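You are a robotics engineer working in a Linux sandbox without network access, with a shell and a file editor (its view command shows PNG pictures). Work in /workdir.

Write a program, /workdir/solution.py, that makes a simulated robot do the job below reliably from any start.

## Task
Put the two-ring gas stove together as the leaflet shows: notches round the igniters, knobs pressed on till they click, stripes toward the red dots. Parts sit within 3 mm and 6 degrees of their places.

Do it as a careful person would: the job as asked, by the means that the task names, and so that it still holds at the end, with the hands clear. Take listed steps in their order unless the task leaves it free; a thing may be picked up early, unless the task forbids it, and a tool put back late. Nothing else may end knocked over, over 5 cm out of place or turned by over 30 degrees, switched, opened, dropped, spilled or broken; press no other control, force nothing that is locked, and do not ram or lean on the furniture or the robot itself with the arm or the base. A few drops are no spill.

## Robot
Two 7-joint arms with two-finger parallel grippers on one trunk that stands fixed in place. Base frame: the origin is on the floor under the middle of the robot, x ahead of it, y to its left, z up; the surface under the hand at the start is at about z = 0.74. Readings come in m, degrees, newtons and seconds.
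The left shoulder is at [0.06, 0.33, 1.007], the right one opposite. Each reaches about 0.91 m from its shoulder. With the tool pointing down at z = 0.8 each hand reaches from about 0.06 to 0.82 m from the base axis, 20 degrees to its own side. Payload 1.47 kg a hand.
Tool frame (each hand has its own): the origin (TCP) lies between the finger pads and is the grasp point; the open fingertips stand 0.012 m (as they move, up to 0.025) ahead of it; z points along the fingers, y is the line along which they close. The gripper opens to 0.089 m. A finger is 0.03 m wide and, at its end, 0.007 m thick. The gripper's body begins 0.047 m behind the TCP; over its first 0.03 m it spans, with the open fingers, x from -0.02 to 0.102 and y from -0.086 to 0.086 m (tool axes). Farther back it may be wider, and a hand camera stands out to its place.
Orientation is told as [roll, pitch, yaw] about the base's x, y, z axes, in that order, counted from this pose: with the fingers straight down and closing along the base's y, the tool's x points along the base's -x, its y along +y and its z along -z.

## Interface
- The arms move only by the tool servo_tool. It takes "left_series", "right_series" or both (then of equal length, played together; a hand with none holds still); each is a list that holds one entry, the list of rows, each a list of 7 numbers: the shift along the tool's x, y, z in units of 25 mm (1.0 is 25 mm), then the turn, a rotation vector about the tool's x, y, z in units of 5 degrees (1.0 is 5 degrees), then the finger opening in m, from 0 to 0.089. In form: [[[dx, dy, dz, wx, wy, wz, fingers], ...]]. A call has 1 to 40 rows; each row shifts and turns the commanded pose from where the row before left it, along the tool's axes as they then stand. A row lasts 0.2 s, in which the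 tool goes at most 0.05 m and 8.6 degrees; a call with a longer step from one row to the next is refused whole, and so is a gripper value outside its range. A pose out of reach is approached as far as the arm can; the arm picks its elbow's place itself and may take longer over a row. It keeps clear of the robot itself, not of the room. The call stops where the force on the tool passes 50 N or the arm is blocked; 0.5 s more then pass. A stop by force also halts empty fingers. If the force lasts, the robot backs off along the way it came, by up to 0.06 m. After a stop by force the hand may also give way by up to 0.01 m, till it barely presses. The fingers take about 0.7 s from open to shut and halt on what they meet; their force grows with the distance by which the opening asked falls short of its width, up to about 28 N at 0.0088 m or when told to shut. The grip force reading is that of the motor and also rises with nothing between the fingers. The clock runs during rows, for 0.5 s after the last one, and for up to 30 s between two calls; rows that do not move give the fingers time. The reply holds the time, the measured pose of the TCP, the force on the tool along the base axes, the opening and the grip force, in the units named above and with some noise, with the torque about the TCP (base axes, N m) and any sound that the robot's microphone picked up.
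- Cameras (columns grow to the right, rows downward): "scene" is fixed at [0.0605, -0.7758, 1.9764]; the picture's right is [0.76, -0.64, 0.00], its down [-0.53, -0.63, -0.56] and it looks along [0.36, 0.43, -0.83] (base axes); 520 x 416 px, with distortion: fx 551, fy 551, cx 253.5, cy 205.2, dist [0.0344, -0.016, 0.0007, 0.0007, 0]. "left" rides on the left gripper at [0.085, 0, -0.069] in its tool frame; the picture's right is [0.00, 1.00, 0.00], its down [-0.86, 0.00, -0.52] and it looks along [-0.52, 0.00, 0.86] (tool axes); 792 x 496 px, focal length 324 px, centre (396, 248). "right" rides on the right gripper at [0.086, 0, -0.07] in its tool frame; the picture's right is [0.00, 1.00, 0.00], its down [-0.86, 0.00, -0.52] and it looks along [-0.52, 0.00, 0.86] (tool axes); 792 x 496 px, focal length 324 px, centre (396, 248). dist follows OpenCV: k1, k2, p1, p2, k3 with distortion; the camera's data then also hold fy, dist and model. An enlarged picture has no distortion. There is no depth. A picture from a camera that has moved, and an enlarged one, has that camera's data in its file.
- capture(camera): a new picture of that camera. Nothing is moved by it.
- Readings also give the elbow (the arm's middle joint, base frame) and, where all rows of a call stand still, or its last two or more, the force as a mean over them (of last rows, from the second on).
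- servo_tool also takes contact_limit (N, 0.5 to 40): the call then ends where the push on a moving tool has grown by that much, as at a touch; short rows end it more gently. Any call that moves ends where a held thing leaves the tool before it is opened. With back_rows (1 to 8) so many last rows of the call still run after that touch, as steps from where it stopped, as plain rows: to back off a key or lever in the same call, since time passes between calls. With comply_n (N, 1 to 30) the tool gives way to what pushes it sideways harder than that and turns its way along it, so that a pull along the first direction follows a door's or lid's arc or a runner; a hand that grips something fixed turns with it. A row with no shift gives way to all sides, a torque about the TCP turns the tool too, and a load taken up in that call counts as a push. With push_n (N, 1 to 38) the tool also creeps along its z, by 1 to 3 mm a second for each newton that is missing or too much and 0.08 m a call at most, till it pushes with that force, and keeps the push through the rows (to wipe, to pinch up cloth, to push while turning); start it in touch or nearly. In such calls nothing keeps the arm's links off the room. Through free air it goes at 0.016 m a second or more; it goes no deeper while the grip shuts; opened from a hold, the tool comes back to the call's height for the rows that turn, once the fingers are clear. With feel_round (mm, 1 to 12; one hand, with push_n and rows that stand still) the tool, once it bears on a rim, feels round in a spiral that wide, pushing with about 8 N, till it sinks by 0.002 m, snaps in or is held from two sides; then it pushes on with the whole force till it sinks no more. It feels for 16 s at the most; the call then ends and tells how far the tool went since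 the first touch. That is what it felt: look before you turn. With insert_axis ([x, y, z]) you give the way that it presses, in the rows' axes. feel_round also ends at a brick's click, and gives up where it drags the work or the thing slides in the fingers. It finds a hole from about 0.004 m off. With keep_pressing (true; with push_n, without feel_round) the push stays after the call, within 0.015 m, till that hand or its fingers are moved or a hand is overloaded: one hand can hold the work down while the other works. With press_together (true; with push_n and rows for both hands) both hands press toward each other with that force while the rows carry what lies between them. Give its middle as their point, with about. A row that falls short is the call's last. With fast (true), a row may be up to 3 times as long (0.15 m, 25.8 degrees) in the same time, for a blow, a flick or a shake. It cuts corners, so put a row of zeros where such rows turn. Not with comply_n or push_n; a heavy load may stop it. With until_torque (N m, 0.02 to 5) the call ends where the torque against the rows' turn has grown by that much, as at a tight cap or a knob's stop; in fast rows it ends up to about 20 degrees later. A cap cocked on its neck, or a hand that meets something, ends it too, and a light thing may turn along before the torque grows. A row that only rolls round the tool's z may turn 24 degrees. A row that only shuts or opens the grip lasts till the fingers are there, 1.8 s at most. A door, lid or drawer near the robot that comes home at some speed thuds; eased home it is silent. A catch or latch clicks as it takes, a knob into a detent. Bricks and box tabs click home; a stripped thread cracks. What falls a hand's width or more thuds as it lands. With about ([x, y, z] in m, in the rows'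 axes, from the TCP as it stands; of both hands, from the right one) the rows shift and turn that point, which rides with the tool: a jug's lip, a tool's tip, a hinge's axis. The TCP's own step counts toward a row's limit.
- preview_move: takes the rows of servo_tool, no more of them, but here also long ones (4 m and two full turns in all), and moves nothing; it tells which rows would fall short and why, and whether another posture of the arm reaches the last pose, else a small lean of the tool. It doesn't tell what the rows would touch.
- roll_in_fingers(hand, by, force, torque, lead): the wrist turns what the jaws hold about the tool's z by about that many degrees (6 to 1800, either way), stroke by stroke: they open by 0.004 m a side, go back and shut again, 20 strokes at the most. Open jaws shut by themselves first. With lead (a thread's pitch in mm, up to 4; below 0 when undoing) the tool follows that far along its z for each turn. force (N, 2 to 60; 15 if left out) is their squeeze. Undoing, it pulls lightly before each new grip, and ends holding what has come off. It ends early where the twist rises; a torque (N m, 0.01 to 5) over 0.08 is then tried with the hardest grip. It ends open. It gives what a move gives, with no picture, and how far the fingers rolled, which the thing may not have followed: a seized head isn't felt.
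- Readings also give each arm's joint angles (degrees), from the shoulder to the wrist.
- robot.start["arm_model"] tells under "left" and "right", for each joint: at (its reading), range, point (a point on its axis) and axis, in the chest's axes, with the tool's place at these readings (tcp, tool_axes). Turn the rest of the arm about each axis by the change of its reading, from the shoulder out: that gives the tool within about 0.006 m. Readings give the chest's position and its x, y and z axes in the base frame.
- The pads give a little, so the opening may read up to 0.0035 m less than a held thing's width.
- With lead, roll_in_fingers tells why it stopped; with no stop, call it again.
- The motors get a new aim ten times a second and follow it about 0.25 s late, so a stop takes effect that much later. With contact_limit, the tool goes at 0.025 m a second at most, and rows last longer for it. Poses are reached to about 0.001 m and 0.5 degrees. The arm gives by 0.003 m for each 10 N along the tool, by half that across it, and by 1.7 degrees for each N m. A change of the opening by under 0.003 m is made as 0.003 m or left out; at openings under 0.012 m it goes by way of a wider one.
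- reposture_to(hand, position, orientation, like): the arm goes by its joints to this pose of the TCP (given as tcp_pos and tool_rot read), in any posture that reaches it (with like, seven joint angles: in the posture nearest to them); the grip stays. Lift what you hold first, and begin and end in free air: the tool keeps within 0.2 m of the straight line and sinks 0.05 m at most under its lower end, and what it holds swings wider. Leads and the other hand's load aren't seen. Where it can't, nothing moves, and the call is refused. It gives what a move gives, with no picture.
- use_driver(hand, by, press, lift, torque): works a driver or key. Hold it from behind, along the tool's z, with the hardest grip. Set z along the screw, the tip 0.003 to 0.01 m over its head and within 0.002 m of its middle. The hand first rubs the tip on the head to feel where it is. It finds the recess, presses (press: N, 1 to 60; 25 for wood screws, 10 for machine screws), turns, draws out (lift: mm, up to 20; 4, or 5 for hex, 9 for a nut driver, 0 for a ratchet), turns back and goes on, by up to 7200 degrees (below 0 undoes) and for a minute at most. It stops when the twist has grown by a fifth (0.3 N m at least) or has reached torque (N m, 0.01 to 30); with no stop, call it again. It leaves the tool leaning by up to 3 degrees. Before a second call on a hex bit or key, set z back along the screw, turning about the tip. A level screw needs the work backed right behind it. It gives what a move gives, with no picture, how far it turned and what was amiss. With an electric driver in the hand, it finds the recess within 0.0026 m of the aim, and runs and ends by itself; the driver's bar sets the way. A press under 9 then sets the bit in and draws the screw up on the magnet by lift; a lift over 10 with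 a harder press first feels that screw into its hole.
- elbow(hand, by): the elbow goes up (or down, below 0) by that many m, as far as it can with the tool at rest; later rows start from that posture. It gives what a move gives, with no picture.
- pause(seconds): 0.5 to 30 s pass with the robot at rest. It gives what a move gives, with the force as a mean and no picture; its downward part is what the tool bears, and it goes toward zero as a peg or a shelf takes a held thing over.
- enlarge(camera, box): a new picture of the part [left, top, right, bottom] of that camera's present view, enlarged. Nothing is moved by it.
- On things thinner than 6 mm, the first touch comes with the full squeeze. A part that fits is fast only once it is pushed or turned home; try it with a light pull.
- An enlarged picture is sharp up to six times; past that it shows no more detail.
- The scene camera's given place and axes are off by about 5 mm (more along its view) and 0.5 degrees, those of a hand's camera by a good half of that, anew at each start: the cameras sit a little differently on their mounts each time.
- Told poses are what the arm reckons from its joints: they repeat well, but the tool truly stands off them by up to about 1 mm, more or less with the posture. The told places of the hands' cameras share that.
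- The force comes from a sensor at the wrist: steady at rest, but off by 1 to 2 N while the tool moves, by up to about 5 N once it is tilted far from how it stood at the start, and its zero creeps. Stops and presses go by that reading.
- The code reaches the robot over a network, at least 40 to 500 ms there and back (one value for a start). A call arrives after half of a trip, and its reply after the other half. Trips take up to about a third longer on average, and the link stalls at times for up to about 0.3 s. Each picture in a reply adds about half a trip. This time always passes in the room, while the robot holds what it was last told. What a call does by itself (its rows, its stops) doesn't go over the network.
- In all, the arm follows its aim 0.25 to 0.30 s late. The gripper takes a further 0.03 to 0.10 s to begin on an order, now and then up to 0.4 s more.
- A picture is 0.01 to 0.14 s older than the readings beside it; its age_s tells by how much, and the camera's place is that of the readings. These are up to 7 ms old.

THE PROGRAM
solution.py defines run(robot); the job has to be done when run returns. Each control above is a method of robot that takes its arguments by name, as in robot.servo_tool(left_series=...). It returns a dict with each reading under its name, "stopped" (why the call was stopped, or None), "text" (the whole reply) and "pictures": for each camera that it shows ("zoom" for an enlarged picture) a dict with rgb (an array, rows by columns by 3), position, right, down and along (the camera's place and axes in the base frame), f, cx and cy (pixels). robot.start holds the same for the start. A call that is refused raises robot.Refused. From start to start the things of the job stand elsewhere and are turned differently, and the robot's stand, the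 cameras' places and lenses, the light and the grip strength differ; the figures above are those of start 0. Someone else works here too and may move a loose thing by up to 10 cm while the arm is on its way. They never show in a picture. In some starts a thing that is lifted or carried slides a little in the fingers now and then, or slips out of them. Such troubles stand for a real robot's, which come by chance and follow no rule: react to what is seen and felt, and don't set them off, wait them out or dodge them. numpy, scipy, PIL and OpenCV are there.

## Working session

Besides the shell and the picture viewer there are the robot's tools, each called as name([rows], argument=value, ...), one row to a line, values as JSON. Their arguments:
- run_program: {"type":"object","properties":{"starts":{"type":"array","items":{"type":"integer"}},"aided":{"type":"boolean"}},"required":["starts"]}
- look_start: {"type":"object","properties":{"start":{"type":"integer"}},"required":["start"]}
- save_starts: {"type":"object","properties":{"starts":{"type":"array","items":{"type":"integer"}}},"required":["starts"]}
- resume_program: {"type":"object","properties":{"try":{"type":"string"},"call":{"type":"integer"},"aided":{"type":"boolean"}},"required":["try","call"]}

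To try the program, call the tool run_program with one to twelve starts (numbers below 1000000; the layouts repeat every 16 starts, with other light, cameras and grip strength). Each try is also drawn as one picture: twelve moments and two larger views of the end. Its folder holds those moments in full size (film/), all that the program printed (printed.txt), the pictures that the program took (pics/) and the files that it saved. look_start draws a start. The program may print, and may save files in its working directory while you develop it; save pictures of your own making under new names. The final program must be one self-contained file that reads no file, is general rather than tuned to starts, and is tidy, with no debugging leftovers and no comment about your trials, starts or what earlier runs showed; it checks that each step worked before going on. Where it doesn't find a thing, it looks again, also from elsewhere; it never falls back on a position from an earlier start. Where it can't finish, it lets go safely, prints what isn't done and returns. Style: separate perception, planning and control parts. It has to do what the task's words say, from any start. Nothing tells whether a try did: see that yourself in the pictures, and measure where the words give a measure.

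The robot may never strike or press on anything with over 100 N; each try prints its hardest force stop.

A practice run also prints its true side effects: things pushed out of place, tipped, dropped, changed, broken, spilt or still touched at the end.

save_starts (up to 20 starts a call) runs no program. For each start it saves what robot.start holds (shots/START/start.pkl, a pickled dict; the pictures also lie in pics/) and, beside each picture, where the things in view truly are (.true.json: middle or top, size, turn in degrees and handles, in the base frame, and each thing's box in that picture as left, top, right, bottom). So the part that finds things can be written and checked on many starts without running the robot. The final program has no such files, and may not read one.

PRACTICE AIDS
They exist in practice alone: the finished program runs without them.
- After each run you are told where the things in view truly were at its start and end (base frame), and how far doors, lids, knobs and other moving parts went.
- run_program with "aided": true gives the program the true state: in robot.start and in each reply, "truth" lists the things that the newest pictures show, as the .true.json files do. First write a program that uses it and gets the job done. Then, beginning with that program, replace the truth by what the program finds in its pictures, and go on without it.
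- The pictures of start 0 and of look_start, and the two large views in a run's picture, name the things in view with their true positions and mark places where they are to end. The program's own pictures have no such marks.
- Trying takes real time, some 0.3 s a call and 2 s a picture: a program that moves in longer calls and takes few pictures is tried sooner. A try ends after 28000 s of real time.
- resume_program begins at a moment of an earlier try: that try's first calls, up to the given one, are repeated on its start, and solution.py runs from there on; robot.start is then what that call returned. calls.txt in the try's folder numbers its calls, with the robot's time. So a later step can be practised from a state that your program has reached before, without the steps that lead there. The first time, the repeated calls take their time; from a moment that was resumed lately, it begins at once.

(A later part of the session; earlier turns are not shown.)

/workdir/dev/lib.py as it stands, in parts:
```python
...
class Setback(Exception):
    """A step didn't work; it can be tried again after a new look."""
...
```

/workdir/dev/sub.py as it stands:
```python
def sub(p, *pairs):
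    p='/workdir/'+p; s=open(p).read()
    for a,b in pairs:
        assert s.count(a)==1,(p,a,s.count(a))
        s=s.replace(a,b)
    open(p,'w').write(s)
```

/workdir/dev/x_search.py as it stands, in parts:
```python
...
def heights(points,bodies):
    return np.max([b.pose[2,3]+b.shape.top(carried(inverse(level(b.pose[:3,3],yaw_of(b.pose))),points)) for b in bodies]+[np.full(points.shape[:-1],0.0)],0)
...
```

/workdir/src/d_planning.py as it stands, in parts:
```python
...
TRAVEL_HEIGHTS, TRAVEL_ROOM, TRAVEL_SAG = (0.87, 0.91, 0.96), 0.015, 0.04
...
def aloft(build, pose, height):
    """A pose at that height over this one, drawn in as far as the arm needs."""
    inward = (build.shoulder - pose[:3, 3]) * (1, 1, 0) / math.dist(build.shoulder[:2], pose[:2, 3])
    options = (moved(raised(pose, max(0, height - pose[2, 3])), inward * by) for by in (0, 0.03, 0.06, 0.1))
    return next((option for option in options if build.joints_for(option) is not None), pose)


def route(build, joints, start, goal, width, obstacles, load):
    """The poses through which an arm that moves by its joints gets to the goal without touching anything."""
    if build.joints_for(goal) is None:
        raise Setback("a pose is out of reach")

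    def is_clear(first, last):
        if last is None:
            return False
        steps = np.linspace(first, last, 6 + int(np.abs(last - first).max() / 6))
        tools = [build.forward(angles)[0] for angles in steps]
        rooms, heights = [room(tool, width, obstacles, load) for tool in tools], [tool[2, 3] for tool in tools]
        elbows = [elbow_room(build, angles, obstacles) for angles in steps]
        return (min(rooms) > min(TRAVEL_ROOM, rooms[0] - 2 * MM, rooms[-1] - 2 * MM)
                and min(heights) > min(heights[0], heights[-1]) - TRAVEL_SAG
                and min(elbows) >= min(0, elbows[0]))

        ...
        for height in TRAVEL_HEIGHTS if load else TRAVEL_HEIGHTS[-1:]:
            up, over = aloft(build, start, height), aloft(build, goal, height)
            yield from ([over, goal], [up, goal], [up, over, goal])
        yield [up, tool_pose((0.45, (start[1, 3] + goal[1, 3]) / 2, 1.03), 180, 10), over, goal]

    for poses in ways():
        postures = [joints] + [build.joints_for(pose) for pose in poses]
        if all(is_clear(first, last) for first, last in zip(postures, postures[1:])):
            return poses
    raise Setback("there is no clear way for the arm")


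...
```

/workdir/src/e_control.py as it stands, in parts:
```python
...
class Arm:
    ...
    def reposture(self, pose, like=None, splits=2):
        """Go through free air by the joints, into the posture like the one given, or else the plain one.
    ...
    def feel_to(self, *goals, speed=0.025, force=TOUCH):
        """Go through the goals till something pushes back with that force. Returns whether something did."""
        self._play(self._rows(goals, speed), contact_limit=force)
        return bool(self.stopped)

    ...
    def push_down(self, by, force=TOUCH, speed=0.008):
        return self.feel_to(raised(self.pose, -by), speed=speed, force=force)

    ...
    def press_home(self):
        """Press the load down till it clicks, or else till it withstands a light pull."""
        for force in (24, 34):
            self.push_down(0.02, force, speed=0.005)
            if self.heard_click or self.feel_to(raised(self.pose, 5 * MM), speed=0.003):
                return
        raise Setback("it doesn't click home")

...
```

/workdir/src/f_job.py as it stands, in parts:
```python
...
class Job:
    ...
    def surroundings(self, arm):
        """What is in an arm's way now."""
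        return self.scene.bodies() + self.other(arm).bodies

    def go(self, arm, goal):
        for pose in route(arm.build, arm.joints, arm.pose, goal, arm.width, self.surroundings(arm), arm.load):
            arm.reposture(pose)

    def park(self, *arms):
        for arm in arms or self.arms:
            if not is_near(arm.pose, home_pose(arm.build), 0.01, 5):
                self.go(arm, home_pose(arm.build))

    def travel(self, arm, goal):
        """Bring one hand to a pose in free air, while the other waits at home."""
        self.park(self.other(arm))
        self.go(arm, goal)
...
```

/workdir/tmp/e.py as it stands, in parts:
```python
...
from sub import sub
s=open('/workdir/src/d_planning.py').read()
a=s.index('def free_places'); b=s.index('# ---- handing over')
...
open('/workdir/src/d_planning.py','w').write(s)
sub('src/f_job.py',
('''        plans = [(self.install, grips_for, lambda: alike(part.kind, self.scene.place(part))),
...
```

```bash
cd /workdir && cat src/c_perception.py | tail -c +29001; cat dev/build.sh dev/mkresume.py dev/tail_log.py dev/tail_drop.py; cat /tmp/t_dead.py; ls runs | tail -20
```

```text
d abs(pose[2, 3] - height) < 2.5 * MM:
            return level((*pose[:2, 3], (2 * height + pose[2, 3]) / 3), yaw_of(pose))
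        points = carried(pose, kind.shape.points)
        depth = (self.ground(points) - points[:, 2]).max()
        return raised(pose, depth / 2) if tilt_of(pose) > TIPPED and 0 < depth < 4 * MM else pose

    def place(self, part):
        """Where a part belongs: a head's notch to the front, a stripe to the back, prongs on the diagonals."""
        yaw = 180 if part.kind in HEADS.values() else 45 if part.kind is SUPPORT else 0
        return self.fitting(part).pose @ level((0, 0, part.kind.seat), yaw)

    def fitting(self, part):
        return self.stem(part.burner) if part.kind is KNOB else self.seat(part.burner)

    def guide(self, part):
        """The part that centres this one in its place; None if the stove's own fitting does."""
        below = {RINGS[part.burner]: HEADS[part.burner], LIDS[part.burner]: RINGS[part.burner], SUPPORT: DISH}
        return next((other for other in self.parts
                     if other.kind is below.get(part.kind) and other.burner == part.burner), None)

    def sighted_place(self, part, place, look, held):
        """A part's place, corrected by where a view (look gives one of a body) shows what will centre it there."""
        guide = self.guide(part)
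        body, height = (guide.body, guide.kind.seat) if guide else (self.fitting(part), 0.0)
        body = Body(body.shape, level((*body.pose[:2, 3], self.stove[2, 3] + height), yaw_of(body.pose)))
        pose, match = fitted(body, [look(body)], Doubt(2 * MM, 0.7 * MM, 0, 0), self.near(body, part) + [held])
        if match < 0.35:
            doubtful = guide or part
            doubtful.done = doubtful.located = False
            raise Setback("its place doesn't show where it was")
        return level(pose[:3, 3] + (0, 0, part.kind.seat - height), yaw_of(place))

    def seat(self, burner):
        return Body(SEATS[burner], self.stove @ frame((SEAT_X * MM, BURNER_Y[burner] * MM, 0)))

    def stem(self, burner):
        return Body(STEM, self.stove @ frame((STEM_X * MM, BURNER_Y[burner] * MM, 0)))

    def fixtures(self):
        if self.stove is None:
            return []
        fittings = [fitting(burner) for fitting in (self.seat, self.stem) for burner in BURNER_Y]
        return [self.table, Body(STOVE, self.stove), *fittings, *self.furnishings, *self.walls]

    def bodies(self, *without):
        return self.fixtures() + [part.body for part in self.parts if part.located and part not in without]

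    def near(self, body, *without):
        """The parts and fittings that may hide some of a body."""
        return [other for other in self.bodies(*without) if len(other.shape.tubes)
                and other.shape is not body.shape and apart(other.pose, body.pose) < 0.12]

    def ground(self, points):
        """The height of the table, board or stove top under each point."""
        return self.relief([body for body in self.fixtures() if body.shape in (BOARD, STOVE)], points)

    def relief(self, bodies, points):
        """The height of the table, or of the bodies on it, at each point."""
        tops = [body.top(points) for body in bodies if body.shape not in (LEAFLET, WALL)]
        return np.maximum(np.max(tops, 0), self.table_map.height)

    def spots(self, bodies, around=None, reach=0.14):
        """A grid of points on top of the bodies: all over the table, or round a pose."""
        low, high = np.array([(self.table_map.front, self.table_map.sides[0]), (1.05, self.table_map.sides[1])])
        if around is not None:
            low, high = around[:2, 3] - reach, around[:2, 3] + reach
        xs, ys = (np.arange(first, last, SPOT_SPACING) for first, last in zip(low, high))
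        grid = np.dstack(np.meshgrid(xs, ys, 0.0, indexing="ij"))
        grid[..., 2] = self.relief(bodies, grid)
        return grid


#!/bin/bash
cd /workdir; cat src/[a-f]_*.py > dev/lib.py; cat dev/lib.py $1 > solution.py; python3 -m py_compile solution.py && echo built
"""usage: mkresume.py RUN N  -> /tmp/resume.py, a tail that restores the job's state as it was before logged call N"""
import sys,base64; sys.path.insert(0,'/workdir/dev')
from logs import *
run,n=sys.argv[1],int(sys.argv[2]); L=runlog(run); start=int(run.split('start')[1])
s=[x for x in L['scenes'] if x['n']<=n][-1]
r=pickle.load(open(f'/workdir/shots/{start%16}/start.pkl','rb'))
lens={}
for side in ('left','right'):
    e=[e for e in L['views'] if e['side']==side]
    p=dict(e[0]['picture']); p.pop('rgb'); lens[side]=(p,e[-1]['mount'])
blob=base64.b64encode(pickle.dumps(dict(scene=s,model=r['arm_model'],lens=lens))).decode()
open('/tmp/resume.py','w').write(f'''
import base64, pickle
_S = pickle.loads(base64.b64decode("{blob}"))
_init0 = Job.__init__
def _init(self, robot):
    robot.start["arm_model"] = _S["model"]
    robot.start["pictures"] = {{side: dict(p, rgb=np.zeros((496, 792, 3), np.uint8)) for side, (p, m) in _S["lens"].items()}}
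    _init0(self, robot)
    for arm in self.arms:
        arm.lens = arm.lens.placed(_S["lens"][arm.side][1]); arm.opening = arm.width
    s, sc = _S["scene"], self.scene
    class TM: pass
    sc.stove, sc.table_map = s["stove"], TM()
    sc.table_map.height, sc.table_map.front, sc.table_map.sides = s["height"], s["front"], s["sides"]
    sc.table = Body(TABLE, level((s["front"], 0, s["height"]))); sc.walls = [Body(WALL, p) for p in s["walls"]]
    sc.furnishings = [Body(BOARD if b else LEAFLET, p) for b, p in s["furnishings"]]
    for p, (pose, done) in zip(sc.parts, s["parts"]):
        p.pose, p.done, p.located = pose, done, pose is not None
    sc.to_do()[0].located = False
    self.surveys = 1
Job.__init__ = _init
Job.get_ready = lambda self: None
''')
print('scene at',s['n'],[i for i,(p,d) in enumerate(s['parts']) if not d])


# ---------------- dev logging (not part of the final program)
import pickle, re, time, traceback
np.set_printoptions(precision=2, suppress=True, linewidth=200)
LOG = {"views": [], "events": []}
STATE = {"t": 0.0, "truth": [], "ctx": [], "n": 0}
_print = print
_file = open("log.txt", "w")
def print(*a):
    _print(f"[{STATE['t']:6.1f} #{STATE['n']}]", *a, flush=True, file=_file)
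    if re.match("Stopped|Not done|The stove is|Traceback", str(a[0])):
        _print(f"[{STATE['t']:6.1f}]", str(a[0])[-600:], flush=True)
_call0 = Arm._call
def _call(self, control, **arguments):
    STATE["n"] += 1
    r = _call0(self, control, **arguments)
    STATE["t"] = r.get("time", STATE["t"])
    if r.get("truth"):
        STATE["truth"] = r["truth"]
    text = r["text"]
    if arguments.get("feel_round"):
        print("   FEEL", " / ".join(l for l in text.splitlines() if "first touch" in l or "felt" in l or "stopped" in l)[:400], "| tool x", self.pose[:2, 0])
    notes = [l for l in text.splitlines() if re.search("leant|hardest|heard|stopped|short|slid|left the", l)]
    if notes or r["stopped"]:
        print("   ~", self.side, control, {k: v for k, v in arguments.items() if not k.endswith("series")} if control == "servo_tool" else "",
              "|", str(r["stopped"]).split(";")[0].replace("the force on the tool changed by as much as was asked", "touch").replace("stopped in ", ""), "|", " / ".join(n[:160] for n in notes if not n.startswith("stopped")), "F", r.get(f"{self.side}_ft_force"))
    return r
Arm._call = _call
_view0 = Arm._view
def _view(self, picture):
    v = _view0(self, picture)
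    p = dict(picture); p["rgb"] = cv2.imencode(".png", picture["rgb"])[1]
    LOG["views"].append(dict(n=STATE["n"], ctx=list(STATE["ctx"]), side=self.side, picture=p, tool=self.pose.copy(), pose=v.pose.copy(), mount=self.mount.copy(), width=self.width,
                             load=None if self.load is None else self.load.pose.copy(), truth=STATE["truth"]))
    return v
Arm._view = _view
_Y0 = {SUPPORT: 45, KNOB: 90, HEADS["large"]: -90, HEADS["small"]: -90}
def _truth_err(kind, pose):
    name = {"pan support": "round pan support", "knob": "stove knob"}.get(kind.name, kind.name)
    ts = [t for t in STATE["truth"] if t["name"] == name]
    if not ts or pose is None:
        return ""
    c = carried(pose, [0, 0, {DISH: 6.35, SUPPORT: 23, KNOB: 13}.get(kind, 8.5 if "head" in name else 5.5 if "ring" in name else 4.5) * MM])
    t = min(ts, key=lambda t: math.dist(t["centre"], c))
    return "err" + str(np.r_[(c - t["centre"]) * 1e3, tilt_of(pose) - t.get("tilt", 0), wrapped(yaw_of(pose) - t["yaw"] - _Y0[kind], kind.period) if kind.period else 0])
def _ps(pose):
    return "None" if pose is None else f"({pose[0,3]:.4f} {pose[1,3]:.4f} {pose[2,3]:.4f} yaw {yaw_of(pose):.1f} tilt {tilt_of(pose):.1f})"
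_measured0 = measured
def measured(kind, pose, views, doubt, others=()):
    p, q = _measured0(kind, pose, views, doubt, others)
    if STATE["ctx"] and STATE["ctx"][-1] in ("remeasure", "measure_load", "confirms"):
        d = inverse(pose) @ p
        print(f"     {STATE['ctx'][-1]}: q {q:.2f} {_ps(p)} moved {d[:3,3]*1e3} {rotation_between(pose, p)} {_truth_err(kind, p)}")
    LOG["events"].append(dict(n=STATE["n"], ctx=list(STATE["ctx"]), kind=kind.name, start=pose, pose=p, q=q)) if STATE["ctx"] and STATE["ctx"][-1] in ("remeasure", "measure_load", "confirms") else None
    return p, q
_fitted0 = fitted
def fitted(body, views, doubt, others=(), which=None, **kw):
    p, q = _fitted0(body, views, doubt, others, which, **kw)
    if STATE["ctx"] and STATE["ctx"][-1] == "sighted_place":
        print(f"     guide: match {q:.2f} {_ps(p)} moved {(p - body.pose)[:3,3]*1e3}")
        LOG["events"].append(dict(n=STATE["n"], ctx=list(STATE["ctx"]), kind="guide", start=body.pose, pose=p, q=q))
    return p, q
def _wrap(cls, name, after=None, static=False):
    f0 = getattr(cls, name)
    def f(*a, **k):
        STATE["ctx"].append(name)
        try:
            r = f0(*a, **k)
        finally:
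            STATE["ctx"].pop()
        if after:
            after(r, *a)
        return r
    f.__name__ = name
    setattr(cls, name, staticmethod(f) if static else f)
def _after_find(r, scene, views):
    print("stove", _ps(scene.stove), "table front", round(scene.table_map.front, 3), scene.table_map.sides, "walls", [round(w.pose[1, 3], 3) for w in scene.walls])
    print("furnishings", [_ps(b.pose) for b in scene.furnishings])
    for p in scene.parts:
        if not p.done:
            print("   ", p, _ps(p.pose))
_wrap(Scene, "sighted_place")
_wrap(Scene, "find_loose_parts", _after_find)
_refresh0 = Scene.refresh
def _refresh(self, view):
    before = {p: p.pose for p in self.parts}
    STATE["ctx"].append("refresh"); _refresh0(self, view); STATE["ctx"].pop()
    for p in self.parts:
        if p.pose is not before[p]:
            print("   refresh: gone", p, _ps(before[p]), "->", _ps(p.pose))
Scene.refresh = _refresh
_wrap(Scene, "look_for", lambda r, sc, part, views, *a: print("   look_for", len(views), "views", a[1:], [f"w{s.weight:.2f} q{s.quality:.2f} {_ps(s.pose)} {_truth_err(s.kind, s.pose)}" for s in r[:2]]))
_wrap(Job, "choose_grip", lambda r, job, part, sh: print(f"   grip: {r[0].side} step {r[2].__name__} cost {r[1].cost:.1f} tilt {tilt_of(part.pose @ r[1].tool @ FINGERS_DOWN):.0f} spin {r[0].build.spin(part.pose @ r[1].tool):.0f} open {r[1].opening:.3f}"))
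_wrap(Arm, "lower", lambda r, arm, place, *a: print(f"   lower: left over {arm.height_over(place)*1e3:.1f} mm"))
_wrap(Scene, "confirms", lambda r, *a: r or print("   NOT confirmed"))
_wrap(Arm, "grasp", lambda r, arm, *a: print(f"   grasp: {arm.side} width {arm.width:.4f}"))
for _n in ("remeasure", "measure_load", "glance_at", "search", "approach", "pick", "hover", "seat", "set_aside", "install", "turn_over", "survey", "look_round", "free_hands", "inspect"):
    _wrap(Job, _n)
_try0 = Job.fit
def _try(self, part, *a):
    print(f"== {part} (try {part.tries})")
    STATE["ctx"] = [str(part)]
    sc = self.scene
    LOG.setdefault("scenes", []).append(dict(n=STATE["n"], stove=sc.stove, height=sc.table_map.height, front=sc.table_map.front, sides=sc.table_map.sides, walls=[w.pose for w in sc.walls],
        furnishings=[(b.shape is BOARD, b.pose) for b in sc.furnishings], parts=[(p.pose, p.done) for p in sc.parts]))
    return _try0(self, part, *a)
Job.fit = _try
_cal0 = calibrated
def calibrated(views, mount, stove):
    r = _cal0(views, mount, stove)
    print("calibrated: miss", round(r[2] * 1e3, 2), "mount shift", (inverse(mount) @ r[0])[:3, 3] * 1e3, rotation_between(mount, r[0]), _ps(r[1]))
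    return r
_run0 = run
def run(robot):
    try:
        _run0(robot)
    except Exception:
        print(traceback.format_exc())
    print("cpu", time.process_time())
    pickle.dump(LOG, open("log.pkl", "wb"))


# ---------------- dev: drop every part once on its way, photograph it, and go on to the next
import random as _random
LOG["drops"] = []
def _truth_of(job, part, near):
    arm = job.arms[0]
    arm._call("pause", seconds=1.5)
    arm._call("capture", camera="scene")
    name = {"pan support": "round pan support", "knob": "stove knob"}.get(part.kind.name, part.kind.name)
    ts = [t for t in STATE["truth"] if t["name"] == name]
    twin = [p for p in job.scene.parts if p.kind is part.kind and p is not part and p.pose is not None]
    if twin and len(ts) > 1:
        ts.remove(min(ts, key=lambda t: math.dist(t["centre"][:2], twin[0].pose[:2, 3])))
    return min(ts, key=lambda t: math.dist(t["centre"][:2], near[:2, 3])) if ts else None
_RND = _random.Random()
_hover1 = Job.hover
def _drop_on_way(self, arm, part, share):
    places, obstacles = alike(part.kind, self.scene.place(part)), self.obstacles(arm, part)
    place = plan_placing(arm.build, arm.load, arm.width, places, obstacles)[1]
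    goal = hover_pose(arm.build, place @ inverse(arm.load.pose), arm.width, arm.load, obstacles)
    poses = route(arm.build, arm.joints, arm.pose, goal, arm.width, obstacles, arm.load)
    js = [arm.joints] + [arm.build.joints_for(p) for p in poses]
    path = [arm.build.forward(j)[0] for a, b in zip(js, js[1:]) for j in np.linspace(a, b, 200)[1:]]
    path = path + between(goal, moved(goal, ((place @ inverse(arm.load.pose)) - goal)[:3, 3] * (1, 1, 0)), 0.002, 1)
    steps, last = [], arm.pose
    for p in path:
        if not is_near(p, last, 0.032, 7):
            steps.append(p); last = p
    steps.append(path[-1])
    k = min(len(steps) - 1, int(share * len(steps)))
    rows, here = [], arm.pose
    for i, pose in enumerate(steps[:k + 3]):
        rows.append([*((inverse(here) @ pose)[:3, 3] / 0.025).tolist(), *(rotation_between(here, pose) / 5).tolist(), 0.0 if i < k else min(OPEN, arm.width + 0.004)])
        here = pose
    load = arm.load
    for first in range(0, len(rows), 40):
        arm._read(arm._call("servo_tool", **{f"{arm.side}_series": [rows[first:first + 40]]}))
    arm.opening = min(OPEN, arm.held_width + 0.004)
    print(f"   DROP {part} at step {k}/{len(steps)} {_ps(steps[k] @ load.pose)}")
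    return steps[k] @ load.pose
def _hover(self, arm, part):
    if getattr(part, "dropped", 0) >= (DROPS_EACH if part.kind.shape.radius < 0.05 or not PHOTOS else part.burner == "large") or _RND.random() > DROP_CHANCE:
        return _hover1(self, arm, part)
    part.dropped = getattr(part, "dropped", 0) + 1
    at = _drop_on_way(self, arm, part, _RND.random() * (0.8 if part.kind is not KNOB else 0.6))
    arm.held_width = 1.0
    truth = _truth_of(self, part, at)
    print("   LANDED", truth)
    sc = self.scene
    LOG["drops"].append(dict(n=STATE["n"], part=sc.parts.index(part), at=at, truth=truth, all=STATE["truth"], parts=[(p.pose, p.done) for p in sc.parts], fell_from=arm.held.pose))
    if PHOTOS and truth and truth["centre"][2] > 0.7 and (truth["tilt"] > 4 or _RND.random() < 0.3):
        load, opening = arm.load, arm.opening
        arm.let_go()
        first = STATE["n"]
        spot = level(truth["centre"])
        aim = LOG["drops"][-1]["fell_from"][:3, 3].copy(); aim[2] = sc.ground(aim)
        a = self.arms_by_nearness(frame(aim))[0]
        part.pose = level((*truth["centre"][:2], sc.ground(np.array(truth["centre"]))))
        for pose in poses_round(a.build, a.lens, aim, self.obstacles(a)):
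            try:
                self.travel(a, pose)
            except Setback:
                continue
            a.set_opening(OPEN)
            STATE["ctx"].append("photo"); a.capture(); a.enlarge(Body(Shape(circles=[(part.kind.shape.radius / MM + 4, 0)]), spot)); STATE["ctx"].pop()
        LOG["drops"][-1]["photos"] = (first, STATE["n"])
        self.in_hand = None
        part.pose = level((*truth["centre"][:2], sc.ground(np.array(truth["centre"]))))
        if truth["tilt"] > 40:
            part.done = True
            sc.extra = getattr(sc, "extra", []) + [Body(Shape(tubes=[(0, part.kind.shape.radius / MM, -20, 20)]), spot)]
    raise Setback("it slipped out of the fingers")
Job.hover = _hover
_assemble0 = Job.assemble
def _assemble(self):
    if not PHOTOS:
        return _assemble0(self)
    self.get_ready()
    for part in self.scene.parts:
        while not part.done and part.tries < 2 + DROPS_EACH:
            part.tries += 1
            try:
                self.fit(part)
            except Setback as setback:
                print(f"Trouble with the {part}: {setback}.")
        part.done = True
Job.assemble = _assemble


def run(robot):
    job = Job(robot); np.set_printoptions(precision=3, suppress=True, linewidth=200)
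    arm = job.arms[0]; b = arm.build
    print("start", arm.joints, arm.pose[:3, 3], arm.width, job.arms[1].joints, "plain", b.joints_for(arm.pose), b.reserve(arm.pose))
    print(repr(arm.pose))
    obstacles = job.surroundings(arm); goal = home_pose(b)
    P = [arm.joints] + [b.joints_for(p) for p in (aloft(b, arm.pose, 0.96), goal)]
    for a, c in zip(P, P[1:]):
        if a is None or c is None:
            print("None"); continue
        S = np.linspace(a, c, 10); T = [b.forward(x)[0] for x in S]
        print(a, c, np.array([room(t, arm.width, obstacles) for t in T]), np.array([t[2, 3] for t in T]), np.array([elbow_room(b, x, obstacles) for x in S]))
027_start63
028_start63
029_start63
030_start65
030_start66
030_start67
030_start68
030_start69
030_start70
030_start71
030_start72
031_start73
031_start75
032_start73
033_start73
034_start81
034_start82
034_start84
034_start87
035_start81
```

```bash
cd /workdir && cat dev/show.sh dev/summ.sh; grep -n -B14 -A22 "didn't get where" runs/034_start82/log.txt | cut -c1-260; grep -h "contact_limit': 24" runs/03*/log.txt | cut -c1-220 | head -40
```

```text
#!/bin/bash
# usage: show.sh run_dir [pattern]
sed -e 's/stopped: stopped in row \([0-9]*\) ([a-z]* hand): the force on the tool changed by as much as was asked; the commanded pose now lies on the row.s line, as far along as the tool got/touch r\1/' $(ls $1/log.txt $1/printed.txt 2>/dev/null | head -1) | cut -c1-${W:-170} | grep -E "${2:-.}"
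#!/bin/bash
for d in "$@"; do echo "--- $d"; W=200 /workdir/dev/show.sh $d "Trouble|stopped [0-9-]|leant|hardest|gone|Stopped|Not done|together|None\)|None$|step (set|turn)|look_for|heard: [^s]|Traceback|Error|NOT|couldn't|limit': 8|feel_round" | grep -v "\] *~.*| None |  F"; /workdir/dev/show.sh $d "lower" | awk '{printf "%s ", $(NF-1)}'; echo; done
258-[1395.1 #742] The pan support of the small burner is in place.
259-[1395.1 #742] == knob of the large burner (try 1)
260-[1401.4 #747]      remeasure: q 1.62 (0.4934 0.0769 0.7410 yaw 94.5 tilt 0.9) moved [-0.62  0.21  2.59] [ 1.55  1.69 -0.65] err[ 0.36 -0.35  1.    0.87  0.46]
261-[1401.4 #747]      remeasure: q 1.62 (0.4934 0.0768 0.7411 yaw 94.5 tilt 0.8) moved [-0.   -0.02  0.12] [-0.02  0.03 -0.01] err[ 0.38 -0.34  1.11  0.85  0.45]
262-[1401.4 #747]    grip: left step install cost 1.2 tilt 0 spin 305 open 0.024
263-[1408.5 #751]      remeasure: q 1.53 (0.4935 0.0769 0.7391 yaw 94.5 tilt 0.9) moved [ 0.01 -0.1  -0.98] [-0.07 -0.86  0.04] err[ 0.49 -0.33 -0.87  0.86  0.5 ]
264-[1408.5 #751]      remeasure: q 1.53 (0.4936 0.0769 0.7391 yaw 94.7 tilt 1.3) moved [ 0.04 -0.11  0.01] [ 0.16 -0.4   0.17] err[ 0.64 -0.36 -0.86  1.26  0.67]
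265-[1415.6 #754]    grasp: left width 0.0112
266-[1421.9 #758]      measure_load: q 1.55 (0.5355 0.0935 0.8237 yaw 0.1 tilt 0.1) moved [-0.5  -0.26  0.09] [-0.13  0.01 -0.07] err[-0.49 -0.53 -0.31  0.07  0.13]
267-[1421.9 #759]      guide: match 0.83 (0.5729 0.0932 0.7961 yaw -0.0 tilt 0.0) moved [ 0.01 -0.25 -0.07]
268-[1428.8 #762]    ~ left servo_tool {'contact_limit': 4.5} | row 12 (left hand): touch |  F [0.5, 0.1, -0.1]
269-[1428.8 #762]    lower: left over 1.3 mm
270-[1432.5 #763]    ~ left servo_tool {'contact_limit': 24} | row 15 (left hand): touch |  F [-0.2, 0.5, 1.5]
271-[1439.9 #765]    ~ left servo_tool {'contact_limit': 34} | None | heard: snap F [-12.5, 6.4, 25.5]
272:[1443.9 #767] Trouble with the knob of the large burner: the left hand didn't get where it was sent (out of reach).
273-[1443.9 #767] == knob of the large burner (try 2)
274-[1461.0 #777]    look_for 3 views (0.18,) ['w1.03 q1.00 (0.5731 0.0935 0.7986 yaw 0.6 tilt 0.4) err[ 0.13  0.46 -0.37  0.44  0.59]', 'w0.13 q0.76 (0.6725 -0.0456 0.8273 yaw -154.7 tilt 87.3) err[ 112.1  -135.42   15.93   87.29 -154.73]']
275-[1501.9 #789]    look_for 3 views (0.09,) ['w1.95 q1.43 (0.5732 0.0935 0.7987 yaw 0.4 tilt 0.5) err[ 0.21  0.42 -0.32  0.49  0.41]']
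276-[1501.9 #789]    grip: left step install cost 0.0 tilt 0 spin 205 open 0.024
277-[1512.4 #793]      remeasure: q 1.44 (0.5732 0.0935 0.7987 yaw 0.4 tilt 0.4) moved [ 0.02 -0.03  1.7 ] [ 0.45  0.02 -0.  ] err[ 0.18  0.38 -0.29  0.45  0.41]
278-[1512.4 #793]      remeasure: q 1.50 (0.5735 0.0934 0.7992 yaw 0.4 tilt 0.6) moved [ 0.32 -0.11  0.48] [-0.04 -0.47  0.  ] err[0.39 0.28 0.19 0.61 0.41]
279-[1519.2 #796]    grasp: left width 0.0112
280-[1521.3 #797]    ~ left servo_tool {} | None | heard: pop F [0.6, 0.1, -0.6]
281-[1523.8 #800]      measure_load: q 1.56 (0.5363 0.0929 0.8237 yaw -0.0 tilt 0.6) moved [-0.07 -0.42 -0.29] [-0.69 -0.42 -0.21] err[ 0.19  0.03 -0.28 -0.41 -0.02]
282-[1523.8 #801]      guide: match 0.83 (0.5732 0.0933 0.7962 yaw -0.0 tilt 0.0) moved [ 0.29 -0.12 -0.01]
283-[1529.6 #804]    ~ left servo_tool {'contact_limit': 4.5} | row 6 (left hand): touch |  F [0.4, 0.2, -0.2]
284-[1529.6 #804]    lower: left over 9.9 mm
285-[1530.8 #806]      measure_load: q 1.48 (0.5733 0.0933 0.8088 yaw 0.4 tilt 0.7) moved [ 0.11  0.01 -0.05] [ 0.22 -0.64  0.39] err[ 0.12  0.27 -0.24  0.74  0.37]
286-[1538.0 #807]    FEEL the left tool went since the first touch: [-0.0013, 0.0004, 0.0002] / stopped in row 5 (left hand): it sank and bears again, or is held from two sides; the commanded pose is now the measured one | tool x [1. 0.]
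287-[1538.0 #807]    ~ left servo_tool {'push_n': 8, 'feel_round': 3, 'insert_axis': [0.006981260297961551, 0.01396184009065926, 0.9998781570901201]} | row 5 (left hand): it sank and bears again, or is held from two sides |  F [0.8, 0.2, 0.6]
288-[1541.8 #808]    ~ left servo_tool {'contact_limit': 24} | row 15 (left hand): touch | heard: snap F [0.4, 0.4, 0.9]
289-[1546.1 #812]      confirms: q 1.52 (0.5733 0.0933 0.7989 yaw 0.3 tilt 0.3) moved [ 0.11 -0.02  0.24] [ 0.16 -0.26  0.35] err[ 0.27  0.28 -0.1   0.3   0.34]
290-[1546.1 #812] The knob of the large burner is in place.
291-[1546.1 #812] == knob of the small burner (try 1)
292-[1552.2 #817]      remeasure: q 1.56 (0.5016 -0.1156 0.7409 yaw 100.7 tilt 0.9) moved [ 0.05 -0.42  0.99] [ 3.36 -1.45 -2.33] err[ 0.49  0.54  0.85  0.92 -0.27]
293-[1552.2 #817]      remeasure: q 1.56 (0.5016 -0.1156 0.7411 yaw 100.7 tilt 0.8) moved [0.01 0.01 0.23] [ 0.06 -0.07  0.02] err[ 0.49  0.54  1.09  0.82 -0.25]
294-[1552.2 #817]    grip: right step install cost 1.2 tilt 0 spin 255 open 0.024
[ 604.8 #352]    ~ left servo_tool {'contact_limit': 24} | row 13 (left hand): touch | heard: snap F [-1.2, -0.4, -1.1]
[ 651.9 #380]    ~ right servo_tool {'contact_limit': 24} | row 15 (right hand): touch | heard: snap F [0.4, 0.4, 1.7]
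[ 580.5 #344]    ~ left servo_tool {'contact_limit': 24} | row 15 (left hand): touch | heard: snap F [-0.2, 0.1, 0.0]
[ 627.3 #372]    ~ right servo_tool {'contact_limit': 24} | row 14 (right hand): touch | heard: snap F [-1.2, -0.5, 0.3]
[ 686.6 #367]    ~ left servo_tool {'contact_limit': 24} | row 13 (left hand): touch | heard: snap F [-1.1, 0.3, 0.2]
[ 729.7 #393]    ~ right servo_tool {'contact_limit': 24} | row 15 (right hand): touch | heard: snap F [-0.8, -0.5, 0.9]
[ 575.6 #370]    ~ right servo_tool {'contact_limit': 24} | row 17 (right hand): touch | heard: snap F [-1.5, -0.3, -0.4]
[ 618.0 #401]    ~ left servo_tool {'contact_limit': 24} | row 14 (left hand): touch | heard: snap F [0.0, -0.8, 1.3]
[ 744.1 #398]    ~ left servo_tool {'contact_limit': 24} | row 15 (left hand): touch | heard: snap F [1.6, -0.6, 0.2]
[ 792.5 #426]    ~ right servo_tool {'contact_limit': 24} | row 15 (right hand): touch | heard: snap F [-1.0, -0.2, 0.8]
[ 594.4 #364]    ~ left servo_tool {'contact_limit': 24} | row 15 (left hand): touch | heard: snap F [-1.0, 0.8, 0.6]
[ 643.5 #395]    ~ right servo_tool {'contact_limit': 24} | row 17 (right hand): touch | heard: snap F [-0.3, -0.1, 1.2]
[ 673.6 #396]    ~ left servo_tool {'contact_limit': 24} | row 17 (left hand): touch | heard: snap F [-0.4, 0.7, -1.0]
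[ 719.3 #427]    ~ right servo_tool {'contact_limit': 24} | row 14 (right hand): touch | heard: snap F [0.7, 0.0, 0.4]
[ 636.8 #382]    ~ left servo_tool {'contact_limit': 24} | row 14 (left hand): touch | heard: snap F [0.2, 0.1, -0.7]
[ 752.3 #433]    ~ right servo_tool {'contact_limit': 24} | row 17 (right hand): touch | heard: snap F [0.2, -1.5, -1.0]
[1760.5 #850]    ~ left servo_tool {'contact_limit': 24} | row 12 (left hand): touch | heard: snap F [-1.8, 0.1, 1.3]
[2210.0 #1038]    ~ right servo_tool {'contact_limit': 24} | row 12 (right hand): touch | heard: snap F [-1.6, 0.5, 1.9]
[1327.7 #659]    ~ left servo_tool {'contact_limit': 24} | row 14 (left hand): touch | heard: snap F [-1.6, 0.6, 1.3]
[1574.2 #774]    ~ right servo_tool {'contact_limit': 24} | row 12 (right hand): touch | heard: snap F [-1.8, -1.2, 0.3]
[1432.5 #763]    ~ left servo_tool {'contact_limit': 24} | row 15 (left hand): touch |  F [-0.2, 0.5, 1.5]
[1541.8 #808]    ~ left servo_tool {'contact_limit': 24} | row 15 (left hand): touch | heard: snap F [0.4, 0.4, 0.9]
[1673.6 #866]    ~ right servo_tool {'contact_limit': 24} | row 18 (right hand): touch | heard: snap F [-0.3, -0.1, 0.5]
[ 882.0 #510]    ~ right servo_tool {'contact_limit': 24} | row 17 (right hand): touch | heard: snap F [-3.3, -3.1, 1.3]
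[ 931.5 #542]    ~ left servo_tool {'contact_limit': 24} | row 13 (left hand): touch |  F [0.4, 0.3, 0.7]
[ 628.9 #360]    ~ left servo_tool {'contact_limit': 24} | row 17 (left hand): touch | heard: snap F [-0.5, -0.2, 1.1]
[ 674.0 #388]    ~ right servo_tool {'contact_limit': 24} | row 15 (right hand): touch | heard: snap F [-0.8, 0.0, 0.5]
```

```bash
cd /workdir && grep -n -B12 -A8 "#542\]" runs/034_start87/log.txt runs/034_start84/log.txt | cut -c1-250 | head -60; sed -n 760,768p runs/034_start82/calls.txt | cut -c1-300
```

```text
runs/034_start84/log.txt-214-[ 892.1 #519]      remeasure: q 1.36 (0.3062 0.3152 0.7391 yaw -123.4 tilt 1.4) moved [-0.01 -0.01 -0.02] [0.03 0.04 0.01] err[ 0.13 -0.08 -0.9   1.39 -1.4 ]
runs/034_start84/log.txt-215-[ 892.1 #519]    grip: left step install cost 0.7 tilt 8 spin 233 open 0.024
runs/034_start84/log.txt-216-[ 897.2 #523]      remeasure: q 1.43 (0.3064 0.3152 0.7399 yaw -122.6 tilt 1.3) moved [-0.09  0.2   0.28] [-0.24  1.26  0.83] err[ 0.33 -0.1  -0.15  1.28 -0.58]
runs/034_start84/log.txt-217-[ 897.2 #523]      remeasure: q 1.53 (0.3066 0.3153 0.7402 yaw -122.0 tilt 1.4) moved [-0.22  0.05  0.32] [0.21 0.19 0.57] err[ 0.42  0.04  0.17  1.45 -0.02]
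runs/034_start84/log.txt-218-[ 903.7 #526]    grasp: left width 0.0112
runs/034_start84/log.txt-219-[ 910.5 #531]      measure_load: q 1.48 (0.4021 0.0356 0.8242 yaw -90.6 tilt 0.7) moved [0.34 0.14 0.68] [-0.14  0.7  -0.57] err[ 0.17 -0.54  0.25 -0.31 -0.6 ]
runs/034_start84/log.txt-220-[ 910.5 #532]      guide: match 0.73 (0.4018 0.0726 0.7960 yaw -89.9 tilt 0.0) moved [-0.42 -0.6  -0.32]
runs/034_start84/log.txt-221-[ 918.1 #538]    ~ left servo_tool {'contact_limit': 4.5} | row 4 (left hand): touch |  F [-0.2, 1.1, 0.4]
runs/034_start84/log.txt-222-[ 918.1 #538]    lower: left over 11.2 mm
runs/034_start84/log.txt-223-[ 919.2 #540]      measure_load: q 1.46 (0.4018 0.0727 0.8100 yaw -89.9 tilt 0.3) moved [-0.21  0.01  0.09] [0.09 0.18 0.21] err[-0.25 -0.41  0.98 -0.72 -0.94]
runs/034_start84/log.txt-224-[ 928.2 #541]    FEEL the left tool went since the first touch: [-0.0013, 0.0009, -0.0011] / stopped in row 5 (left hand): it sank and bears again, or is held from two sides; the commanded pose is now the measured one | t
runs/034_start84/log.txt-225-[ 928.2 #541]    ~ left servo_tool {'push_n': 8, 'feel_round': 3, 'insert_axis': [0.1495353434437095, -0.0017257045588042752, 0.9887548750852999]} | row 5 (left hand): it sank and bears again, or is held from two sides | 
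runs/034_start84/log.txt:226:[ 931.5 #542]    ~ left servo_tool {'contact_limit': 24} | row 13 (left hand): touch |  F [0.4, 0.3, 0.7]
runs/034_start84/log.txt-227-[ 935.8 #546]      confirms: q 1.44 (0.4017 0.0726 0.7986 yaw -89.8 tilt 0.7) moved [-0.   -0.03  0.09] [0.08 0.69 0.07] err[-0.29 -0.59 -0.42  0.7   0.2 ]
runs/034_start84/log.txt-228-[ 935.8 #546] The knob of the small burner is in place.
runs/034_start84/log.txt-229-[ 942.5 #550]      confirms: q 1.18 (0.5895 -0.0500 0.8193 yaw -149.9 tilt 0.3) moved [-0.46  0.63  0.58] [0.02 0.03 0.  ] err[ 0.45 -0.03  0.77  0.27  0.  ]
runs/034_start84/log.txt-230-[ 944.9 #553]      confirms: q 1.19 (0.5888 -0.0481 0.7966 yaw -134.7 tilt 0.2) moved [-1.    0.33  0.54] [0.04 0.01 0.06] err[ 0.83 -0.2   0.63  0.16  0.3 ]
runs/034_start84/log.txt-231-[ 950.5 #557]      confirms: q 1.57 (0.5879 0.0734 0.7991 yaw -89.3 tilt 0.2) moved [-0.17 -0.37  0.23] [ 0.26 -0.11  0.09] err[-0.18  0.38  0.14  0.25 -0.29]
runs/034_start84/log.txt-232-[ 955.7 #561]      confirms: q 1.22 (0.4039 -0.0476 0.8187 yaw 30.1 tilt 0.2) moved [0.44 0.23 0.25] [ 0.03  0.02 -0.  ] err[0.91 0.35 0.22 0.18 0.  ]
runs/034_start84/log.txt-233-[ 958.1 #564]      confirms: q 1.12 (0.4026 -0.0489 0.7958 yaw -45.0 tilt 0.1) moved [-0.33  0.28  0.04] [0.45 0.05 0.  ] err[ 0.61  0.15 -0.2   0.07 -0.02]
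runs/034_start84/log.txt-234-[ 963.9 #568]      confirms: q 1.58 (0.4017 0.0731 0.7989 yaw -89.8 tilt 0.6) moved [-0.54  0.01  0.29] [ 0.23 -0.13 -0.05] err[-0.33 -0.02 -0.13  0.64  0.15]
760 1424.5 s servo_tool
761 1425.8 s servo_tool
762 1428.8 s servo_tool
763 1432.5 s servo_tool
764 1435.0 s servo_tool
765 1439.9 s servo_tool
766 1442.0 s servo_tool
767 1443.9 s servo_tool
768 1448.1 s reposture_to
```

```bash
cd /workdir && cat dev/sub.py && python3 - <<'EOF'
import sys; sys.path.insert(0,'dev')
from sub import sub
sub('src/e_control.py',("self.push_down(0.02, force, speed=0.005)","self.push_down(0.03, force, speed=0.005)"))
sub('src/d_planning.py',
 ('''def route(build, joints, start, goal, width, obstacles, load):
    """The poses through which an arm that moves by its joints gets to the goal without touching anything."""
''','''def route(build, joints, start, goal, width, obstacles, load, sag=TRAVEL_SAG):
    """The poses through which an arm that moves by its joints gets to the goal without touching anything,
    and without sagging by more than that; none if there is no such way."""
'''),
 ("min(heights[0], heights[-1]) - TRAVEL_SAG","min(heights[0], heights[-1]) - sag"),
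 ('''            return poses
    raise Setback("there is no clear way for the arm")
''','''            return poses
    return []
'''))
sub('src/f_job.py',
 ('''    def go(self, arm, goal):
        for pose in route(arm.build, arm.joints, arm.pose, goal, arm.width, self.surroundings(arm), arm.load):
            arm.reposture(pose)
''','''    def go(self, arm, goal):
        """Bring a hand to a pose in free air. If no way is clear, it first rises to where it has room to sag."""
        obstacles = self.surroundings(arm)
        poses = route(arm.build, arm.joints, arm.pose, goal, arm.width, obstacles, arm.load)
        if not poses:
            arm.feel_to(aloft(arm.build, arm.pose, 1.05))
            poses = route(arm.build, arm.joints, arm.pose, goal, arm.width, obstacles, arm.load, sag=0.16)
        if not poses:
            raise Setback("there is no clear way for the arm")
        for pose in poses:
            arm.reposture(pose)
'''))
EOF
python3 dev/mkresume.py 034_start81 275; cat /tmp/stop1.py; dev/build.sh "dev/tail_log.py /tmp/resume.py /tmp/stop1.py"
```

```text
def sub(p, *pairs):
    p='/workdir/'+p; s=open(p).read()
    for a,b in pairs:
        assert s.count(a)==1,(p,a,s.count(a))
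        s=s.replace(a,b)
    open(p,'w').write(s)
scene at 275 [6, 7, 8, 9, 10, 11]
_fit1 = Job.fit
def _fit_stop(self, part, *a):
    if part.kind is SUPPORT:
        raise ValueError("end of test")
    return _fit1(self, part, *a)
Job.fit = _fit_stop
built
```

resume_program(try="034_start81", call=275)

```text
start 81: the program ran to its end; ended at 598 s after 71 calls; force stops 0; side effects: none; picture: runs/036_start81/film.png
truly, at the start (base frame, m): two-ring gas stove middle [0.626, 0.0, 0.778], turned -90.0 degrees; drip dish middle [0.517, 0.425, 0.755], turned -107.0 degrees; large burner head middle [0.556, 0.299, 0.757], turned -96.0 degrees; large flame ring middle [0.636, 0.237, 0.754], turned 76.0 degrees; large burner lid middle [0.88, 0.314, 0.744], turned -42.0 degrees; round pan support middle [0.709, 0.457, 0.772], turned -24.0 degrees; drip dish middle [0.504, -0.474, 0.755], turned 90.0 degrees; small burner head middle [0.567, -0.258, 0.757], turned 109.0 degrees; small flame ring middle [0.663, -0.273, 0.754], turned -92.0 degrees; small burner lid middle [0.741, -0.276, 0.753], turned -92.0 degrees; round pan support middle [0.697, -0.437, 0.772], turned 12.0 degrees; stove knob middle [0.418, 0.315, 0.753], turned 148.0 degrees; stove knob middle [0.453, -0.298, 0.762], turned -54.0 degrees; grey drying board middle [0.613, -0.35, 0.744], turned -92.0 degrees; grey drying board middle [0.606, 0.335, 0.744], turned -90.0 degrees
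truly, at the end (base frame, m): two-ring gas stove middle [0.627, 0.0, 0.778], turned -90.0 degrees; drip dish middle [0.645, 0.093, 0.802], turned -137.0 degrees; large burner head middle [0.646, 0.093, 0.808], turned -90.0 degrees; large flame ring middle [0.646, 0.093, 0.817], turned -45.0 degrees; large burner lid middle [0.647, 0.092, 0.823], turned -44.0 degrees; round pan support middle [0.709, 0.457, 0.772], turned -24.0 degrees; drip dish middle [0.645, -0.092, 0.802], turned 136.0 degrees; small burner head middle [0.646, -0.093, 0.808], turned -90.0 degrees; small flame ring middle [0.646, -0.093, 0.817], turned -92.0 degrees; small burner lid middle [0.647, -0.093, 0.823], turned -122.0 degrees; round pan support middle [0.697, -0.437, 0.772], turned 12.0 degrees; stove knob middle [0.418, 0.315, 0.753], turned 148.0 degrees; stove knob middle [0.453, -0.298, 0.762], turned -54.0 degrees; grey drying board middle [0.606, 0.335, 0.744], turned -90.0 degrees; grey drying board middle [0.613, -0.35, 0.744], turned -92.0 degrees
[ 594.8] Stopped: the pan support of the large burner couldn't be put in place.
[ 597.8] Not done: pan support of the large burner, pan support of the small burner, knob of the large burner, knob of the small burner.
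```

```bash
cd /workdir && W=220 dev/show.sh runs/036_start81 | head -50
```

```text
[   0.0 #0] == large burner lid (try 1)
[ 478.4 #12]    look_for 3 views (0.18,) ['w0.33 q0.77 (0.6839 0.1400 0.8081 yaw 70.9 tilt 20.9) ', 'w0.09 q0.61 (0.6549 0.0872 0.8347 yaw 144.3 tilt 137.8) ']
[ 507.6 #24]    look_for 3 views (0.09,) ['w0.55 q0.96 (0.6840 0.1396 0.8079 yaw 2.2 tilt 20.7) ']
[ 507.6 #24]    grip: left step install cost 0.7 tilt 14 spin 214 open 0.069
[ 522.5 #28]      remeasure: q 0.99 (0.6840 0.1396 0.8078 yaw 2.2 tilt 20.7) moved [ 0.05  0.01 -0.04] [-0.07 -0.05 -0.  ] 
[ 522.5 #28]      remeasure: q 1.10 (0.6840 0.1395 0.8076 yaw 2.2 tilt 20.9) moved [ 0.01 -0.1  -0.27] [-0.07  0.17  0.  ] 
[ 529.5 #31]    grasp: left width 0.0543
[ 535.3 #35]      measure_load: q 0.84 (0.5966 0.1021 0.8437 yaw -29.7 tilt 0.6) moved [-0.3  -0.13 -0.39] [0.12 0.35 0.  ] 
[ 535.3 #36]      guide: match 0.85 (0.6450 0.0934 0.8130 yaw -119.9 tilt 0.0) moved [-0.27 -0.47  0.24]
[ 542.4 #39]    ~ left servo_tool {'contact_limit': 4.5} | row 8 (left hand): touch |  F [-0.1, 0.3, 0.2]
[ 542.4 #39]    lower: left over 0.2 mm
[ 546.7 #43]      confirms: q 1.14 (0.6459 0.0932 0.8203 yaw -29.9 tilt 0.1) moved [0.9  0.26 0.46] [0.09 0.06 0.  ] 
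[ 546.7 #43] The large burner lid is in place.
[ 546.7 #43] == small burner lid (try 1)
[ 553.8 #48]      remeasure: q 1.21 (0.7408 -0.2757 0.7484 yaw 0.0 tilt 2.7) moved [ 0.15  0.02 -0.5 ] [ 0.85 -0.18  0.  ] 
[ 553.8 #48]      remeasure: q 1.21 (0.7408 -0.2757 0.7483 yaw 0.0 tilt 2.7) moved [-0.01 -0.01 -0.08] [ 0.03 -0.    0.  ] 
[ 553.8 #48]    grip: right step install cost 0.0 tilt 0 spin 175 open 0.059
[ 567.7 #52]      remeasure: q 1.14 (0.7404 -0.2756 0.7493 yaw 0.0 tilt 2.4) moved [-0.37  0.05  0.08] [ 2.31  0.6  -0.  ] 
[ 567.7 #52]      remeasure: q 1.12 (0.7403 -0.2757 0.7490 yaw 0.0 tilt 1.7) moved [-0.14 -0.07 -0.22] [-0.67 -0.35  0.  ] 
[ 574.9 #55]    grasp: right width 0.0445
[ 580.9 #59]      measure_load: q 1.10 (0.6078 -0.0709 0.8444 yaw -29.9 tilt 0.1) moved [-0.01  0.06 -0.35] [ 0.05 -0.17  0.  ] 
[ 580.9 #60]      guide: match 0.83 (0.6458 -0.0925 0.8122 yaw 0.1 tilt 0.0) moved [ 0.2   0.05 -0.58]
[ 590.4 #66]    ~ right servo_tool {'contact_limit': 4.5} | row 7 (right hand): touch |  F [0.0, -0.2, 0.3]
[ 590.4 #66]    lower: left over 0.1 mm
[ 594.8 #70]      confirms: q 1.11 (0.6465 -0.0927 0.8188 yaw -29.9 tilt 0.1) moved [ 0.66  0.21 -0.21] [ 0.04 -0.13  0.  ] 
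[ 594.8 #70] The small burner lid is in place.
[ 594.8 #70] Trouble with the pan support of the large burner: end of test.
[ 594.8 #70] Trouble with the pan support of the large burner: end of test.
[ 594.8 #70] Trouble with the pan support of the large burner: end of test.
[ 594.8 #70] Trouble with the pan support of the large burner: end of test.
[ 594.8 #70] Trouble with the pan support of the large burner: end of test.
[ 594.8 #70] Trouble with the pan support of the large burner: end of test.
[ 594.8 #70] Trouble with the pan support of the large burner: end of test.
[ 594.8 #70] Trouble with the pan support of the large burner: end of test.
[ 594.8 #70] Trouble with the pan support of the large burner: end of test.
[ 594.8 #70] Trouble with the pan support of the large burner: end of test.
[ 594.8 #70] Trouble with the pan support of the large burner: end of test.
[ 594.8 #70] Trouble with the pan support of the large burner: end of test.
[ 594.8 #70] Stopped: the pan support of the large burner couldn't be put in place.
[ 597.8 #71] Not done: pan support of the large burner, pan support of the small burner, knob of the large burner, knob of the small burner.
[ 597.8 #71] cpu 34.248587447
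```

```bash
cd /workdir
awk 'length>120' src/*.py; dev/build.sh "dev/tail_log.py"
```

```text
built
```

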